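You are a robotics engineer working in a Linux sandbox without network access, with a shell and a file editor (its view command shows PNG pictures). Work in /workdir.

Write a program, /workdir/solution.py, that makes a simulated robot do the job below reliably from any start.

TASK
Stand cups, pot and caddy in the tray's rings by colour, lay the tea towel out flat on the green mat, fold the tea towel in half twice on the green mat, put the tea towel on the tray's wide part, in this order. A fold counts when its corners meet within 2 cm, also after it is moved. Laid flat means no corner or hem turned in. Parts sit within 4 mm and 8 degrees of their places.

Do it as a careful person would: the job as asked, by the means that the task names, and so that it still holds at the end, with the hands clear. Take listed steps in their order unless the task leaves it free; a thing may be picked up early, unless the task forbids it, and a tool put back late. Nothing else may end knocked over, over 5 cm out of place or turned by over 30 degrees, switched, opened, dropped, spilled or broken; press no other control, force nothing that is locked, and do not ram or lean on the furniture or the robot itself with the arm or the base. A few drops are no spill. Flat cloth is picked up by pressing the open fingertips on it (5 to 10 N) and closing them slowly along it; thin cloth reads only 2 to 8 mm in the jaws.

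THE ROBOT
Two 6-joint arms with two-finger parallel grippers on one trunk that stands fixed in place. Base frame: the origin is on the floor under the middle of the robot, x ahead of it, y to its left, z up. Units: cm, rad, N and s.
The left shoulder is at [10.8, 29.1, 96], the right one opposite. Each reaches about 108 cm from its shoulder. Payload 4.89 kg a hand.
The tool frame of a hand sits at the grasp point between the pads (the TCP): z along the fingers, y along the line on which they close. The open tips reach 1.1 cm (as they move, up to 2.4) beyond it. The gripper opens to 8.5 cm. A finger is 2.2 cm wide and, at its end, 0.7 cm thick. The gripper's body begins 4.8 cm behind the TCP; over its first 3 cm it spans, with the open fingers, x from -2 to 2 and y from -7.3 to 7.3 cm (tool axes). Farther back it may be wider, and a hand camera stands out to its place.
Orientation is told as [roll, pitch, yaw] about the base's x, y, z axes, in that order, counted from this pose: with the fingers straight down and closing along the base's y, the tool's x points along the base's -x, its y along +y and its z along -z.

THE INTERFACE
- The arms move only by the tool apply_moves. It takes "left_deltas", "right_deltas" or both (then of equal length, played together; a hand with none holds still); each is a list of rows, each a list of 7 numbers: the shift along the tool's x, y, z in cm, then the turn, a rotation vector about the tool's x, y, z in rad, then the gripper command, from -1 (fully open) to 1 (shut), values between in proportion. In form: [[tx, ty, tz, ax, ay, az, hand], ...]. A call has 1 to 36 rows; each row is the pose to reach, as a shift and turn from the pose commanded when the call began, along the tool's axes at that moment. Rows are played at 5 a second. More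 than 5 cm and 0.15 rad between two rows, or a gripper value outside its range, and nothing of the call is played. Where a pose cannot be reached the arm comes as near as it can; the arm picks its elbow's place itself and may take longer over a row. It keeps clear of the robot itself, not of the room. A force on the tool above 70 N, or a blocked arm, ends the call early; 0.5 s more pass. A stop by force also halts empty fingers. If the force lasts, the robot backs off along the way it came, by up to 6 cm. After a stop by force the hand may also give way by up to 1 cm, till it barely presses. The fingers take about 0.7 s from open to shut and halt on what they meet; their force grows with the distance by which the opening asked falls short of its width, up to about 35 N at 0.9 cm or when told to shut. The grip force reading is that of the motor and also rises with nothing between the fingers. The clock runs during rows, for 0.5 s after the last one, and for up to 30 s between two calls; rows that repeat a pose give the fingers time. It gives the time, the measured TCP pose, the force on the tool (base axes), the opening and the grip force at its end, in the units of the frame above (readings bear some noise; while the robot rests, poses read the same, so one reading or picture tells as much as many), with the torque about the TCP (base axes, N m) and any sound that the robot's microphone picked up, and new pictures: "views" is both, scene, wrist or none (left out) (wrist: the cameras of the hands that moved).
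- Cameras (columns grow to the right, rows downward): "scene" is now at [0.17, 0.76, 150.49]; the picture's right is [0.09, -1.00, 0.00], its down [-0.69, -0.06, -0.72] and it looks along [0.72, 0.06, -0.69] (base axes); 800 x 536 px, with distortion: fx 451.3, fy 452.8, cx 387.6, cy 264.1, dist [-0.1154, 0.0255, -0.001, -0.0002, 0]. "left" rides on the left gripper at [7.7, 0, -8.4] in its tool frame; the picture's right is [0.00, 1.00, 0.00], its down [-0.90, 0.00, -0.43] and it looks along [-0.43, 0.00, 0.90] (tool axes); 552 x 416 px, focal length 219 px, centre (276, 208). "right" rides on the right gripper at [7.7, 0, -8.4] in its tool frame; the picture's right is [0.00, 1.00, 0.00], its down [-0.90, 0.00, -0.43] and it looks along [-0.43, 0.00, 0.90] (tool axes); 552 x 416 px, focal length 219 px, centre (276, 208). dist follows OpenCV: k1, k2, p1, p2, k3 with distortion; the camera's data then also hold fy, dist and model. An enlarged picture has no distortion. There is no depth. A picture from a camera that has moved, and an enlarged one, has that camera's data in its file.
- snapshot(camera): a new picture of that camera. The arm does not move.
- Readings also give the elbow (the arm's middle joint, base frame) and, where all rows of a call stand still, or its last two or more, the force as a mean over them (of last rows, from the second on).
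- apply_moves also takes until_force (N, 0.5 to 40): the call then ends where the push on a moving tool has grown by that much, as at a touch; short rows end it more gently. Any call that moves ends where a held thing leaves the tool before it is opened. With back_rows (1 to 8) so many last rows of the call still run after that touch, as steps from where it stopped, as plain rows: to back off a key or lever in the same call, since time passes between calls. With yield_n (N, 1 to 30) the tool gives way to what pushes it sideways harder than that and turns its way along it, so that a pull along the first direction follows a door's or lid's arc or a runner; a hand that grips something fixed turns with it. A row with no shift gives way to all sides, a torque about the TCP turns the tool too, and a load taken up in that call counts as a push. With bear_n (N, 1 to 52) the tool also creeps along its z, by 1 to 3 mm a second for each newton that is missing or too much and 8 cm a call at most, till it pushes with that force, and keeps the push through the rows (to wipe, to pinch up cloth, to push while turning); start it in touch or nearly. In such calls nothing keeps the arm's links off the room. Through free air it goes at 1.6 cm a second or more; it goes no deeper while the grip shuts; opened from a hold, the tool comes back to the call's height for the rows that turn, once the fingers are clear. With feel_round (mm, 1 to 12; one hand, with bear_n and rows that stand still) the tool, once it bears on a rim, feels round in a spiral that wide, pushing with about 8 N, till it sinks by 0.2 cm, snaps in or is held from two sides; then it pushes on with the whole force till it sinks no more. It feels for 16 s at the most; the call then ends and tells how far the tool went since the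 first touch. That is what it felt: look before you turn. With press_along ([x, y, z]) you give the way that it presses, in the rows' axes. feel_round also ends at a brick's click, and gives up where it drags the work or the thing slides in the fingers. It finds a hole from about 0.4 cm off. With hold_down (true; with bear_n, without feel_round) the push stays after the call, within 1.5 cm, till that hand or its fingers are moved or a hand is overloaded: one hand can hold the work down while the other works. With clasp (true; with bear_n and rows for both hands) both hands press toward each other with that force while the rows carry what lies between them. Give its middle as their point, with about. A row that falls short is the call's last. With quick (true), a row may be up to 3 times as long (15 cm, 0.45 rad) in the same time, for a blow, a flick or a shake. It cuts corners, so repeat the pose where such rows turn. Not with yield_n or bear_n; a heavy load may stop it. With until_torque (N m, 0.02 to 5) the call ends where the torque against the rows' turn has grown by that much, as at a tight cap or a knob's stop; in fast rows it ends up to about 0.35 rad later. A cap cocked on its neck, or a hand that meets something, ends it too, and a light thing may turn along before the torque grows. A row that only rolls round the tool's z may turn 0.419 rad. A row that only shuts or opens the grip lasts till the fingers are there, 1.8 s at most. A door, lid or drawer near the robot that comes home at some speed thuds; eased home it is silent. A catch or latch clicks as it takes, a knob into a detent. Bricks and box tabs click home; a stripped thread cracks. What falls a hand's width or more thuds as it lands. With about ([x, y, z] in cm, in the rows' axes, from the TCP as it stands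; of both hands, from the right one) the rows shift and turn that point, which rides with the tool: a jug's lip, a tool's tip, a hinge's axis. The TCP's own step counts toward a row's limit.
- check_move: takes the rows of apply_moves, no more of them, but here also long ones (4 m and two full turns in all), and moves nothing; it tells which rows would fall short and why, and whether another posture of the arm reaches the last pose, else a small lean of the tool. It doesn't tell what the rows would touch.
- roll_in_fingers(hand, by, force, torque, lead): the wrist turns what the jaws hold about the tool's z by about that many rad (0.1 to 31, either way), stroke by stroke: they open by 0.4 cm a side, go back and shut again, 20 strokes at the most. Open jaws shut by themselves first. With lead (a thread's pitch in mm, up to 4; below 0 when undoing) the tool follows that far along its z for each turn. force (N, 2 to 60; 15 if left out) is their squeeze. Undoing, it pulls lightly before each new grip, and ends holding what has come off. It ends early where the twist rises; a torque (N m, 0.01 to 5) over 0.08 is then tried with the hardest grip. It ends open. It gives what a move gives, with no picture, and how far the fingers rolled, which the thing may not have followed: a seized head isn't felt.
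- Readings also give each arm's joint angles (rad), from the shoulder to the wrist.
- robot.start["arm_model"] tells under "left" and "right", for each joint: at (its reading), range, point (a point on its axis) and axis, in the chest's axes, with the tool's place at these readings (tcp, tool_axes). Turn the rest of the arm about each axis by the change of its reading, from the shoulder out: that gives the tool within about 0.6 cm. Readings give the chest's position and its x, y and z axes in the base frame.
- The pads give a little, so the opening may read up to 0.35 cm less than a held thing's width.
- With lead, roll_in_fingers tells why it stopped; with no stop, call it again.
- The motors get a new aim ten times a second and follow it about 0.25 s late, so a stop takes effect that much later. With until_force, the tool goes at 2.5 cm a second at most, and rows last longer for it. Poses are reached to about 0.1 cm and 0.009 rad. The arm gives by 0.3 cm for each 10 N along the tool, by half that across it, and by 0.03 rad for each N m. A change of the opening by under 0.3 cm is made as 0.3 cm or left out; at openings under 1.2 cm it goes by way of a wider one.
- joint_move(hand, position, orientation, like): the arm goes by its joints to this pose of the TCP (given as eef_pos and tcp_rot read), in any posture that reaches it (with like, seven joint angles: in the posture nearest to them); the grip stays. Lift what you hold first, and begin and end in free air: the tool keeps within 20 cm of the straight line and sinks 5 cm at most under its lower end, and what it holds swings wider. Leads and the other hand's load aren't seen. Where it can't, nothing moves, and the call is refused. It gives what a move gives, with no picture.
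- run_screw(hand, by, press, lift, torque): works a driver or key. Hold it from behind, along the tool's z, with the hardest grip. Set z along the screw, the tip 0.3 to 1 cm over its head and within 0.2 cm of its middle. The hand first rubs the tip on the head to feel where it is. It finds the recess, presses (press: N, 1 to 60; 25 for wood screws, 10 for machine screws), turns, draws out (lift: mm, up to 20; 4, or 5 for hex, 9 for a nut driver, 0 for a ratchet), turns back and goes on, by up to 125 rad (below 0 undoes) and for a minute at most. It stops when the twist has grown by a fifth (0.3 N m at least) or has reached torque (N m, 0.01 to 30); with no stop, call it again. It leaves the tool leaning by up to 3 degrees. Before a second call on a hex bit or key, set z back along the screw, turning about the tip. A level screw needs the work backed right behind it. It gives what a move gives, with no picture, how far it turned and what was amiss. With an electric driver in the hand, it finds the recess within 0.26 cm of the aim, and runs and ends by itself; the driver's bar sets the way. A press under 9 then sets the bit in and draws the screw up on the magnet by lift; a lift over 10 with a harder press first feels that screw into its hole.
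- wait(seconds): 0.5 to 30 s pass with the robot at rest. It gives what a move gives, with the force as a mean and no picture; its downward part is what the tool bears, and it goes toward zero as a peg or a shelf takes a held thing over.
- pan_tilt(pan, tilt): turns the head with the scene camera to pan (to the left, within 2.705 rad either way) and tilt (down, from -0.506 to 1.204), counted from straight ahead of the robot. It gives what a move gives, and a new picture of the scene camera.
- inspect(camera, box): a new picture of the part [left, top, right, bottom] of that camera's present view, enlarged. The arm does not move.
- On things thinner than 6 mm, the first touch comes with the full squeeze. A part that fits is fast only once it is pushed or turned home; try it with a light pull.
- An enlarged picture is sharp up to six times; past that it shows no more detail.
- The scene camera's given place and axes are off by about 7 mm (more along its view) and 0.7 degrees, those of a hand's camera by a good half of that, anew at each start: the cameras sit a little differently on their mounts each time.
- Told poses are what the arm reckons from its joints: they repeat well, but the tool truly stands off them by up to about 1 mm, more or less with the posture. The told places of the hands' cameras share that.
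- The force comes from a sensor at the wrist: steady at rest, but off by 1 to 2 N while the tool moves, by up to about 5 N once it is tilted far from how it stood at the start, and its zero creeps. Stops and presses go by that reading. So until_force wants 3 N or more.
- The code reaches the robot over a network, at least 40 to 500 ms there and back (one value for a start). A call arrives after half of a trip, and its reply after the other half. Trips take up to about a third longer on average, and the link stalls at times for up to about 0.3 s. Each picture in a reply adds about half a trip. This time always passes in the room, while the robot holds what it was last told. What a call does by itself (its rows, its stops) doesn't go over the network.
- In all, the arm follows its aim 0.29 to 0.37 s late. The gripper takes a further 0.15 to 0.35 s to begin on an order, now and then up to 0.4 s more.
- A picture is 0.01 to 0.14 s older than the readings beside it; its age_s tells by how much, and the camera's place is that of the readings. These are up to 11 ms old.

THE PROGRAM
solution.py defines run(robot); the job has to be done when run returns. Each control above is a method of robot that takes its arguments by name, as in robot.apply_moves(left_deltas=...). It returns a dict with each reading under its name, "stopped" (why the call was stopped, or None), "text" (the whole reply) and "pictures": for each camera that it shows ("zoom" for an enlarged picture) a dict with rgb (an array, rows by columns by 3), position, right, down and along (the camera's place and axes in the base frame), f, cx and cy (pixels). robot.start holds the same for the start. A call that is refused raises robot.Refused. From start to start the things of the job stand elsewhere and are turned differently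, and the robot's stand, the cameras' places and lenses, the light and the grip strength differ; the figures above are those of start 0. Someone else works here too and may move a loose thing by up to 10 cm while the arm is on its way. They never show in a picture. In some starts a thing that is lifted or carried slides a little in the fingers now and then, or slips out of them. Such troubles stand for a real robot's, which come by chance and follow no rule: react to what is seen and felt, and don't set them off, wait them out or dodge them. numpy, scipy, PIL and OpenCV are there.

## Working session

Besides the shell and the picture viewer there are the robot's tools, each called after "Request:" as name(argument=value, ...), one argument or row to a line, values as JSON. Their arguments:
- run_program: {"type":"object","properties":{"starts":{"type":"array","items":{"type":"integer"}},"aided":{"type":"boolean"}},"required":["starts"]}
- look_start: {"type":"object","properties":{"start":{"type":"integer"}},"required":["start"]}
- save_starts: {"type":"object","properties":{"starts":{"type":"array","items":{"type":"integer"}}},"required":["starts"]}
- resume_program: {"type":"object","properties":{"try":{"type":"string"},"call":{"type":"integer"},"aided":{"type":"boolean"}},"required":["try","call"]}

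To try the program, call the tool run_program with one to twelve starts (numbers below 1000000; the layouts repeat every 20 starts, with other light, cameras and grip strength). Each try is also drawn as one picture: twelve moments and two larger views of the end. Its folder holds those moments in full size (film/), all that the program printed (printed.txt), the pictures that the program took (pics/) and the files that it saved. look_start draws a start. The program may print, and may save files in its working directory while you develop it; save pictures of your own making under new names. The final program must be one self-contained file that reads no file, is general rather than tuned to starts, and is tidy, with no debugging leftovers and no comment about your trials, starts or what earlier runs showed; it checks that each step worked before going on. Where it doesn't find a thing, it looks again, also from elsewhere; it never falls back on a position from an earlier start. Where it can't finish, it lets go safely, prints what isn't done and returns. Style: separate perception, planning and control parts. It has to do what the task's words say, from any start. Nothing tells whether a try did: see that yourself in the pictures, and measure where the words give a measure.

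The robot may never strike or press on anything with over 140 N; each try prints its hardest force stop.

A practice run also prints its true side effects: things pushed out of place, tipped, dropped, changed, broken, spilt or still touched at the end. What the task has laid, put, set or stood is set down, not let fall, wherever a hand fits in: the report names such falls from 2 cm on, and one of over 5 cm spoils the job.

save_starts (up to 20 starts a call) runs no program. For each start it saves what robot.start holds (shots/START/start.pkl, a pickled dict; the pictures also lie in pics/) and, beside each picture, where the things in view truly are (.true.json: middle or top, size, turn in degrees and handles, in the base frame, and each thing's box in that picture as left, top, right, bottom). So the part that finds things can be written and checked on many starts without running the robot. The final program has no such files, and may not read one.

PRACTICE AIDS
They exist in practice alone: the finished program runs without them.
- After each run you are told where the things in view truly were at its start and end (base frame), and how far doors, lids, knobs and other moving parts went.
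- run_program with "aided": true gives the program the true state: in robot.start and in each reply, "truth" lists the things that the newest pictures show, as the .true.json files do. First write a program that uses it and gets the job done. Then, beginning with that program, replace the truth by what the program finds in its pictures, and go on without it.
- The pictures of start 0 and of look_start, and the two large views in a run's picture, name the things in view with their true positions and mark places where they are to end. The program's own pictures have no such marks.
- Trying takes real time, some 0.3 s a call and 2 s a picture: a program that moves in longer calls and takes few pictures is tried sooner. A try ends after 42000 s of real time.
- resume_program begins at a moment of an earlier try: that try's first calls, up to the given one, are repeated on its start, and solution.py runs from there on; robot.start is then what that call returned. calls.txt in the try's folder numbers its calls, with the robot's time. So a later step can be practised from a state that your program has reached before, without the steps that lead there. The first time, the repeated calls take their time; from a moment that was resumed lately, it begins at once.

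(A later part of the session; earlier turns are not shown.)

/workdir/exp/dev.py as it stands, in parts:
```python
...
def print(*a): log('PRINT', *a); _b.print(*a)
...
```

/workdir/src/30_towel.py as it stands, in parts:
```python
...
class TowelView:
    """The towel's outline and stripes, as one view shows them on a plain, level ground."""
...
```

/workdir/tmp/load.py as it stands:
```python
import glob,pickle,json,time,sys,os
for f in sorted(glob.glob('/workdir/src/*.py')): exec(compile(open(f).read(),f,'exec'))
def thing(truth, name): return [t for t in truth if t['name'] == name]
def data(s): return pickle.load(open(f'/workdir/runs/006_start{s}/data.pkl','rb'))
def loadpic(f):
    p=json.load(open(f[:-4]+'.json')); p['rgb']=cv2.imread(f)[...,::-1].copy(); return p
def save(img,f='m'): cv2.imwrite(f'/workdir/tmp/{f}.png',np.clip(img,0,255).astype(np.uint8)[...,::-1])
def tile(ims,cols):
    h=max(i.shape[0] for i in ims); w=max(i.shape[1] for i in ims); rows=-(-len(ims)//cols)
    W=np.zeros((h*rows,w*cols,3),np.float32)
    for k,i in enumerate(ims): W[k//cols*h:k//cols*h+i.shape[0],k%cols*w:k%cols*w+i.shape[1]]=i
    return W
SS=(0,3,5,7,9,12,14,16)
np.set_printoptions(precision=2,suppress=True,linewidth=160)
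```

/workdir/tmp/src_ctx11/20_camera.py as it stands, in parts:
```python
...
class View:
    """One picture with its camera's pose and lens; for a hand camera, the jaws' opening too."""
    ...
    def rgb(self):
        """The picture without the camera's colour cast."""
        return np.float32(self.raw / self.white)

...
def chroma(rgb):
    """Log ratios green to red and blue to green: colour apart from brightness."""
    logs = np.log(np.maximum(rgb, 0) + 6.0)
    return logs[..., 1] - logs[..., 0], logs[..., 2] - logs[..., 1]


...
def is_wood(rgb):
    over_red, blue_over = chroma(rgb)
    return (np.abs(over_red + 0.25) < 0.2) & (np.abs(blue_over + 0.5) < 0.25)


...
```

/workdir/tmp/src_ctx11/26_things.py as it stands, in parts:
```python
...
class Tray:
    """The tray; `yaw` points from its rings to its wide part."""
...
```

View /workdir/tmp/m.png

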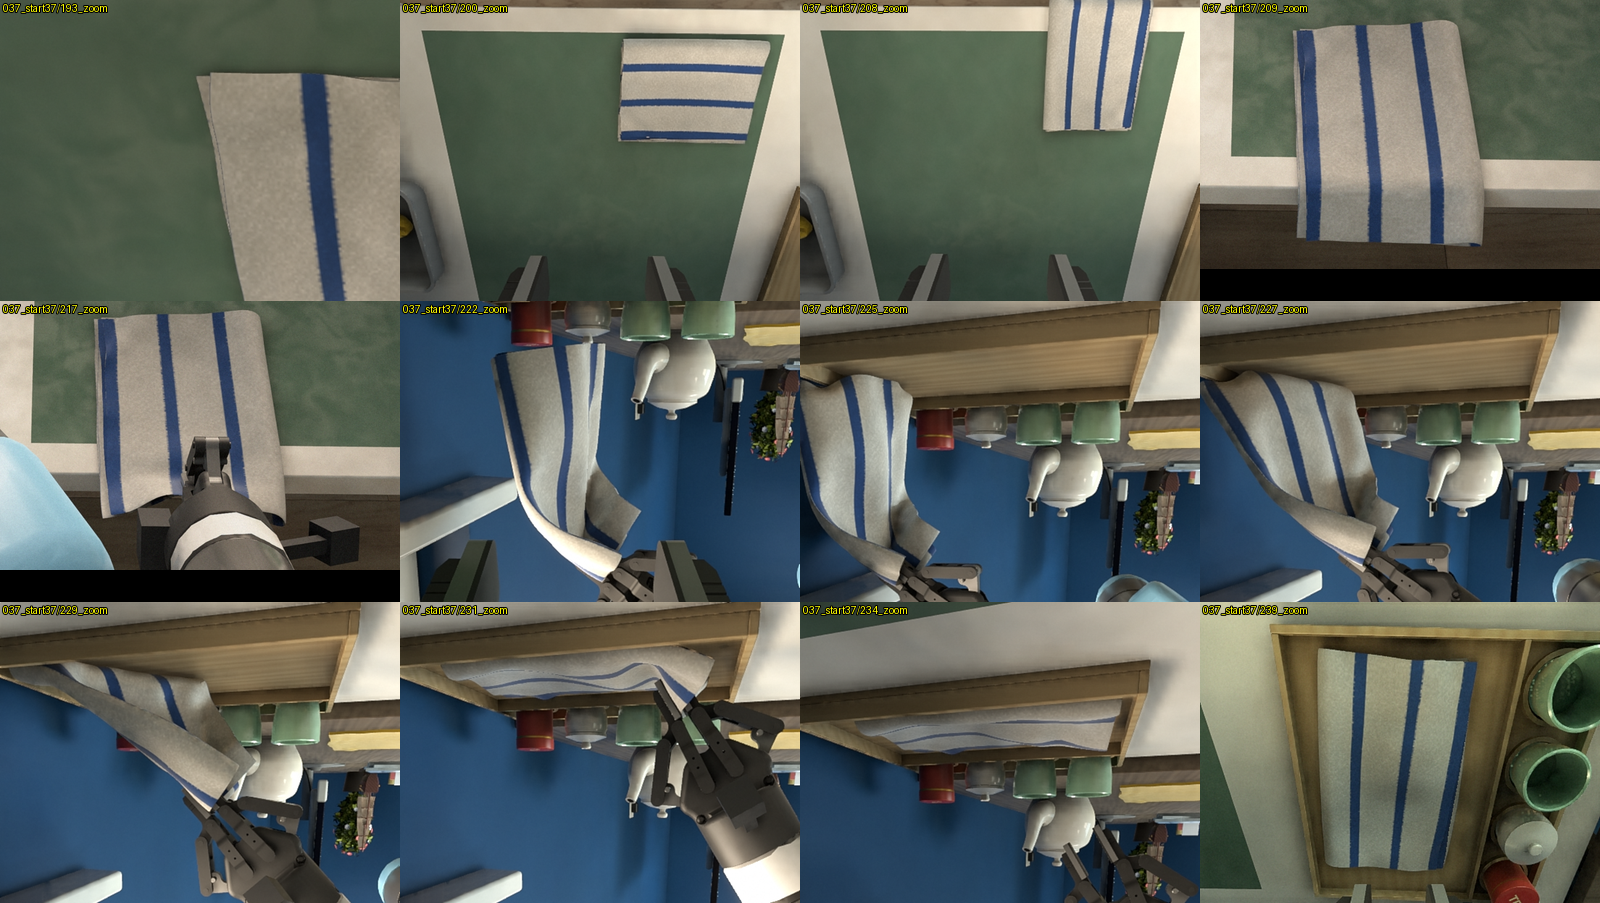

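```bash
cd /workdir; R=runs/037_start37; python3 - <<'E'
from PIL import Image
a=Image.open('/workdir/runs/037_start37/top05.png'); a=a.resize((a.width*3,a.height*3)); b=Image.open('/workdir/runs/037_start37/pics/239_zoom.png').convert('RGB')
m=Image.new('RGB',(a.width+b.width,max(a.height,b.height))); m.paste(a,(0,0)); m.paste(b,(a.width,0)); m.save('tmp/m.png')
E
sed -n 80,140p src/20_camera.py; cat src/26_things.py
```

```text
def chroma(rgb):
    """Log ratios green to red and blue to green: colour apart from brightness."""
    logs = np.log(np.maximum(rgb, 0) + 6.0)
    return logs[..., 1] - logs[..., 0], logs[..., 2] - logs[..., 1]


def is_green(rgb):
    over_red, blue_over = chroma(rgb)
    return (over_red > 0.1) & (blue_over < 0.02)


def is_blue(rgb):
    over_red, blue_over = chroma(rgb)
    return (blue_over > 0.2) & (over_red > 0.1)


def is_red(rgb):
    over_red, blue_over = chroma(rgb)
    return (over_red < -0.55) & (blue_over > -0.45)


def is_white(rgb):
    over_red, blue_over = chroma(rgb)
    return (np.abs(over_red + 0.03) < 0.13) & (np.abs(blue_over + 0.02) < 0.15)


def is_wood(rgb):
    over_red, blue_over = chroma(rgb)
    return (np.abs(over_red + 0.25) < 0.2) & (np.abs(blue_over + 0.5) < 0.25)


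def white_of(colours):
    """A camera's colour cast, from colours of which the brighter ones are truly white."""
    colours = np.float32(colours).reshape(-1, 3)
    unclipped = colours[colours.max(axis=1) < 245]
    colours = unclipped if len(unclipped) > 20 else colours
    bright = colours[colours.min(axis=1) >= np.percentile(colours.min(axis=1), 85)]
    return np.median(bright / np.maximum(bright.mean(axis=1, keepdims=True), 1), axis=0)


def disc(radius):
    size = 2 * int(round(radius)) + 1
    return cv2.getStructuringElement(cv2.MORPH_ELLIPSE, (size, size))


def opened(mask, radius):
    return cv2.morphologyEx(np.uint8(mask), cv2.MORPH_OPEN, disc(radius)) > 0


def closed(mask, radius):
    return cv2.morphologyEx(np.uint8(mask), cv2.MORPH_CLOSE, disc(radius)) > 0


def heaviest_patch(mask, weight=None):
    """The connected part of a mask with the most cells, or with the most weight."""
    labels, count = ndimage.label(mask)
    if count == 0:
        return mask
    sums = np.bincount(labels.ravel(), (mask if weight is None else weight & mask).ravel())
    return (labels == np.argmax(sums)) & mask


# ======================================================================================
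# Perception: cups, pot, caddy and tray
# ======================================================================================

@dataclass(frozen=True)
class Kind:
    """A round thing: its body's profile and the level circles seen on it, as (height, radius)."""
    name: str
    count: int
    has_colour: object
    profile: tuple
    circles: tuple
    height: float

    @property
    def radius(self):
        return max(radius for _, radius in self.profile)

    def outline(self, view, foot):
        return joined([silhouette(view, foot, self.profile, 40)]
                      + [circle(foot + z * UP, radius, round(8 * radius) + 4)
                         for z, radius in self.circles])


CUP = Kind("cup", 2, is_green, ((0, 2.05), (0.6, 2.22), (2, 2.65), (3.5, 2.76), (5.13, 2.8)),
           ((5.13, 2.8), (5.13, 2.48)), 5.2)
POT = Kind("pot", 1, is_white, ((0, 2.33), (0.8, 2.55), (1.7, 2.68), (2.6, 2.72), (4.24, 2.62)),
           ((4.24, 2.62), (5.45, 0.61)), 5.7)
CADDY = Kind("caddy", 1, is_red, ((0, 2.33), (4.9, 2.45), (5.68, 2.45)), ((5.68, 2.45),), 5.7)
KINDS = (CUP, POT, CADDY)


@dataclass(eq=False)
class Thing:
    kind: Kind
    foot: np.ndarray
    score: float = 0.0


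@dataclass
class Tray:
    """The tray; `yaw` points from its rings to its wide part."""
    centre: np.ndarray
    yaw: float
    table_z: float

    HALF, WALL, HEIGHT, FLOOR = 14.2, 0.6, 1.95, 0.6
    RING_ROW, RING_PITCH, RING_HEIGHT, RING_RADII = 10.16, 6.8, 1.32, (2.51, 2.96)
    DIVIDER = (6.17, 6.67)

    @property
    def floor_z(self):
        return self.table_z + self.FLOOR

    @property
    def footprint(self):
        return Rectangle(self.centre, heading(self.yaw), 2 * self.HALF, 2 * self.HALF)

    @property
    def wide_part(self):
        inner, divider = self.HALF - self.WALL, self.DIVIDER[0]
        return Rectangle(self.centre + (inner - divider) / 2 * heading(self.yaw),
                         left_of(heading(self.yaw)), 2 * inner, inner + divider)

    def seat(self, ring):
        """The middle of a ring's floor."""
        ahead = heading(self.yaw)
        return at_height(self.centre - self.RING_ROW * ahead
                         + (ring - 1.5) * self.RING_PITCH * left_of(ahead), self.floor_z)

    def ground_at(self, xy):
        return self.floor_z if self.footprint.margin(xy) > 0 else self.table_z

    def outline(self, fine=True):
        """The top edges of rings and walls, or only their middle lines."""
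        def edges_of(pair):
            return pair if fine else [np.mean(pair)]

        ahead = at_height(heading(self.yaw), 0.0)
        aside = np.cross(UP, ahead)
        top = at_height(self.centre, self.table_z + self.HEIGHT)
        parts = [circle(self.seat(ring) + (self.RING_HEIGHT - self.FLOOR) * UP, radius, 24)
                 for ring in range(4) for radius in edges_of(self.RING_RADII)]
        walls = [(sign * offset * out, run) for out, run in ((ahead, aside), (aside, ahead))
                 for sign in (-1, 1) for offset in edges_of((self.HALF - self.WALL, self.HALF))]
        walls += [(-offset * ahead, aside) for offset in edges_of(self.DIVIDER)]
        stations = np.linspace(-12, 12, 14)[:, None]
        parts += [(top + middle + stations * run, np.tile(run, (14, 1))) for middle, run in walls]
        return joined(parts)


def hidden_by(view, points, things):
    """Which points lie behind any of the things, as a camera sees them."""
    hidden = np.zeros(len(points), bool)
    for thing in things:
        for z in np.arange(0.0, thing.kind.height + 0.6, 1.0) + thing.foot[2]:
            share = (z - points[:, 2]) / (view.position[2] - points[:, 2])
            crossing = points[:, :2] + share[:, None] * (view.position[:2] - points[:, :2])
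            near = np.linalg.norm(crossing - thing.foot[:2], axis=1) < thing.kind.radius + 0.3
            hidden |= near & (share > 0)
    return hidden


def refine_tray(views, tray, things=(), reach=0.8):
    """The tray's exact pose near a guess, and how well it fits (0 to 1)."""
    def posed(pose):
        return Tray(pose[:2], pose[2] / 10, tray.table_z)

    def outline_in(view, pose):
        points, tangents = posed(pose).outline()
        shown = ~hidden_by(view, points, things) & view.project(points)[1]
        return points[shown], tangents[shown]

    def moved(points, pose, change):
        pivot = at_height(pose[:2], 0.0)
        return (points - pivot) @ turn(change[2] / 10 * UP).T + pivot + at_height(change, 0.0)

    def best_near(edge_maps, pose, span, step):
        shifts, options = square_of_shifts(span, step), []
        for twist in np.arange(-span, span + step / 2, step):
            scores = best_agreement(edge_maps, lambda view: outline_in(view, pose + twist * UP),
                                    shifts)
            options.append((scores.max(), pose + shifts[np.argmax(scores)] + twist * UP))
        return max(options, key=lambda option: option[0])

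    edge_maps = [Edges(view, at_height(tray.centre, tray.table_z), 0.05) for view in views]
    pose = best_near(edge_maps, np.r_[tray.centre, 10 * tray.yaw], reach, 0.1)[1]
    pose = fit_outline(edge_maps, outline_in, moved, pose, (0.18, 0.12))
    return posed(pose), best_near(edge_maps, pose, 0.0, 1.0)[0]


def find_tray(views, low, high, z):
    """The tray within a region, or None."""
    tops = [TopView(view, low, high, z + 1.2, 0.5) for view in views]
    wood = np.mean([np.float32(is_wood(top.rgb) & top.seen) for top in tops], axis=0)
    inside, around = disc(27), disc(42) - np.pad(disc(36), 6)
    density = (cv2.filter2D(wood, -1, inside / inside.sum(), borderType=cv2.BORDER_CONSTANT)
               - cv2.filter2D(wood, -1, around / around.sum(), borderType=cv2.BORDER_CONSTANT) / 2)
    centre = tops[0].place(np.unravel_index(np.argmax(density), density.shape))
    edge_maps = [Edges(view, at_height(centre, z), 0.4) for view in views]
    shifts, options = square_of_shifts(4.0, 0.5), []
    for yaw in np.radians(np.arange(0, 360, 3)):
        outline = Tray(centre, yaw, z).outline(fine=False)
        scores = best_agreement(edge_maps, lambda view: outline, shifts)
        options.append((scores.max(), Tray(centre + shifts[np.argmax(scores), :2], yaw, z)))
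    tray, fit = refine_tray(views, max(options, key=lambda option: option[0])[1])
    return tray if fit > 0.35 else None


def ring_kinds(views, tray):
    """The kind of thing whose colour each ring's floor has; None if they don't make the set."""
    votes = np.zeros((4, len(KINDS)))
    for view, ring in itertools.product(views, range(4)):
        colours, seen = view.sample(view.rgb, tray.seat(ring) + square_of_shifts(1.0, 0.5))
        votes[ring] += [(kind.has_colour(colours) & seen).sum() for kind in KINDS]
    kinds = [KINDS[index] for index in np.argmax(votes, axis=1)]
    return kinds if all(kinds.count(kind) == kind.count for kind in KINDS) else None


def colour_share(views, kind, feet):
    """How much of the flank has the kind's colour, if such a thing stood at each foot."""
    matching, shown = np.zeros(len(feet)), np.zeros(len(feet))
    for view in views:
        facing = at_height(view.position - feet, 0.0)
        facing /= np.linalg.norm(facing, axis=1, keepdims=True)
        aside = np.cross(UP, facing)
        spots = np.array([feet + 1.6 * facing + step * aside + z * UP
                          for step in (-1.2, 0.0, 1.2) for z in (2.0, 3.3)])
        colours, seen = view.sample(view.rgb, spots)
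        matching += (kind.has_colour(colours) & seen).sum(axis=0)
        shown += seen.sum(axis=0)
    return matching / np.maximum(shown, 6)


def refine_thing(views, thing, reach, plane=np.eye(3)[:2]):
    """A thing's exact place near a guess, with how well it fits (0 to 1).

    It is looked for along the two directions of plane: over the table, unless told otherwise.
    """
    kind, shifts = thing.kind, square_of_shifts(reach, 0.1)[:, :2] @ plane
    edge_maps = [Edges(view, thing.foot, 0.06) for view in views]
    scores = best_agreement(edge_maps, lambda view: kind.outline(view, thing.foot), shifts)
    foot = fit_outline(edge_maps, kind.outline,
                       lambda points, _, change: points + plane @ change @ plane,
                       thing.foot + shifts[np.argmax(scores)], (0.2, 0.12))
    score = best_agreement(edge_maps, lambda view: kind.outline(view, foot), np.zeros((1, 3)))
    return Thing(kind, foot, float(score[0]))


def search_kind(views, kind, low, high, tray):
    """Places in a region where a thing of this kind seems to stand, the likeliest first."""
    block = 4.8
    edge_maps = [Edges(view, at_height((low + high) / 2, tray.table_z), 0.22) for view in views]
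    shifts, candidates = square_of_shifts(block / 2, 0.3), []
    for xy in itertools.product(*(np.arange(a + block / 2, b, block) for a, b in zip(low, high))):
        middle = at_height(xy, tray.ground_at(xy))
        likely = shifts[colour_share(views, kind, middle + shifts) > 0.45]
        if len(likely):
            scores = best_agreement(edge_maps, lambda view: kind.outline(view, middle), likely)
            candidates.append(Thing(kind, middle + likely[np.argmax(scores)], scores.max()))
    found = []
    for rough in apart(candidates)[:kind.count + 3]:
        foot = at_height(rough.foot, tray.ground_at(rough.foot))
        found.append(refine_thing(views, Thing(kind, foot), 0.5))
    return [thing for thing in apart(found) if thing.score > 0.44]


def apart(things):
    """The things by falling score, without those that overlap a better one."""
    kept = []
    for thing in sorted(things, key=lambda thing: -thing.score):
        if all(distance(thing.foot[:2], other.foot[:2]) > 4.5 for other in kept):
            kept.append(thing)
    return kept


def find_things(views, low, high, tray):
    """The cups, pot and caddy that stand in a region; some may be missing."""
    found = apart(thing for kind in KINDS for thing in search_kind(views, kind, low, high, tray))
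    return [thing for kind in KINDS
            for thing in [other for other in found if other.kind is kind][:kind.count]]
```

View /workdir/tmp/m.png

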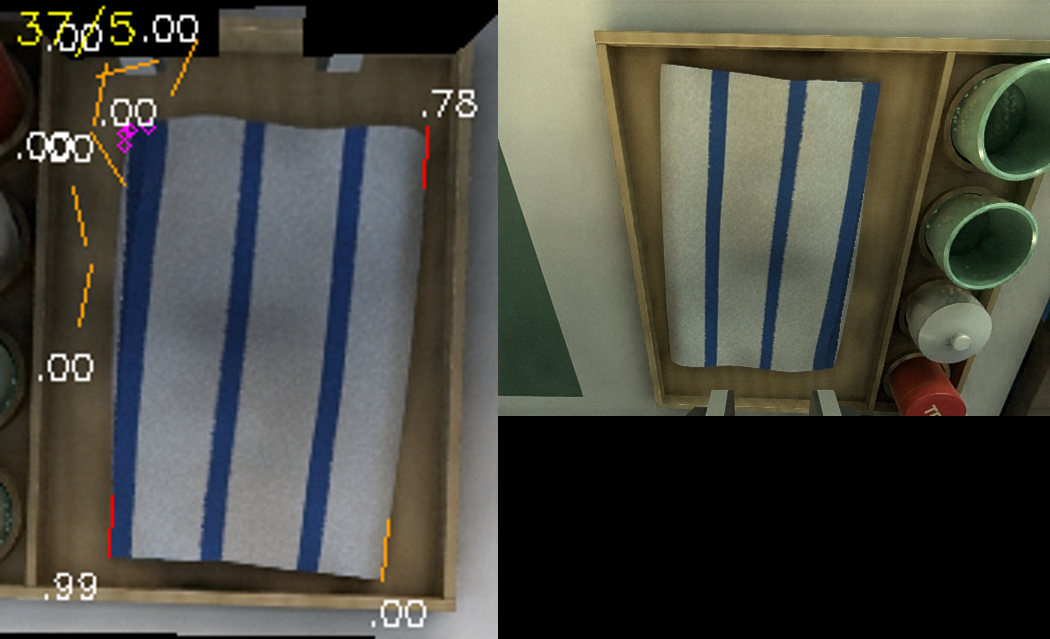

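```bash
cd /workdir; python3 - <<'E'
exec(open('tmp/load.py').read())
st=pickle.load(open('runs/026_start37/state.pkl','rb'))
p=loadpic('runs/037_start37/pics/239_zoom.png'); v=View(p,st['mounts']['left'],st['whites']['left'],2.4)
tray=Tray(**st['tea_set']['tray']); pl=tray.wide_part
tw=TowelView(v,pl,72.8,is_wood); rgb=cv2.GaussianBlur(tw.top.rgb,(0,0),.8); a,b=chroma(rgb)
for xy in [(106,29),(103,29),(99,29),(90,29),(84,29),(108,20),(108,12),(95,11.5),(83,20),(95,20),(95,16),(90,14),(104,14),(86,14)]:
    i=tuple(np.rint((np.array(xy)-tw.top.low)/.15).astype(int)); print(xy,rgb[i].round(),round(float(a[i]),2),round(float(b[i]),2),tw.bare[i], is_wood(rgb)[i])
print(st['whites'])
E
```

```text
(106, 29) [56. 51. 38.] -0.09 -0.26 True True
(103, 29) [56. 51. 37.] -0.09 -0.27 True True
(99, 29) [69. 63. 49.] -0.08 -0.22 False False
(90, 29) [86. 75. 57.] -0.13 -0.26 True True
(84, 29) [110.  94.  69.] -0.15 -0.28 True True
(108, 20) [73. 65. 47.] -0.11 -0.28 True True
(108, 12) [62. 55. 39.] -0.11 -0.31 True True
(95, 11.5) [63. 56. 41.] -0.1 -0.27 True True
(83, 20) [52. 43. 30.] -0.16 -0.31 True True
(95, 20) [87. 90. 96.] 0.04 0.05 False False
(95, 16) [24. 42. 80.] 0.48 0.58 False False
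(90, 14) [131. 132. 133.] 0.01 0.01 False False
(104, 14) [113. 120. 129.] 0.06 0.07 False False
(86, 14) [139. 138. 135.] -0.01 -0.02 False False
{'scene': array([1.06, 1.01, 0.93], dtype=float32), 'right': array([1.07, 1.02, 0.92], dtype=float32), 'left': array([1.07, 1.07, 0.86], dtype=float32)}
```

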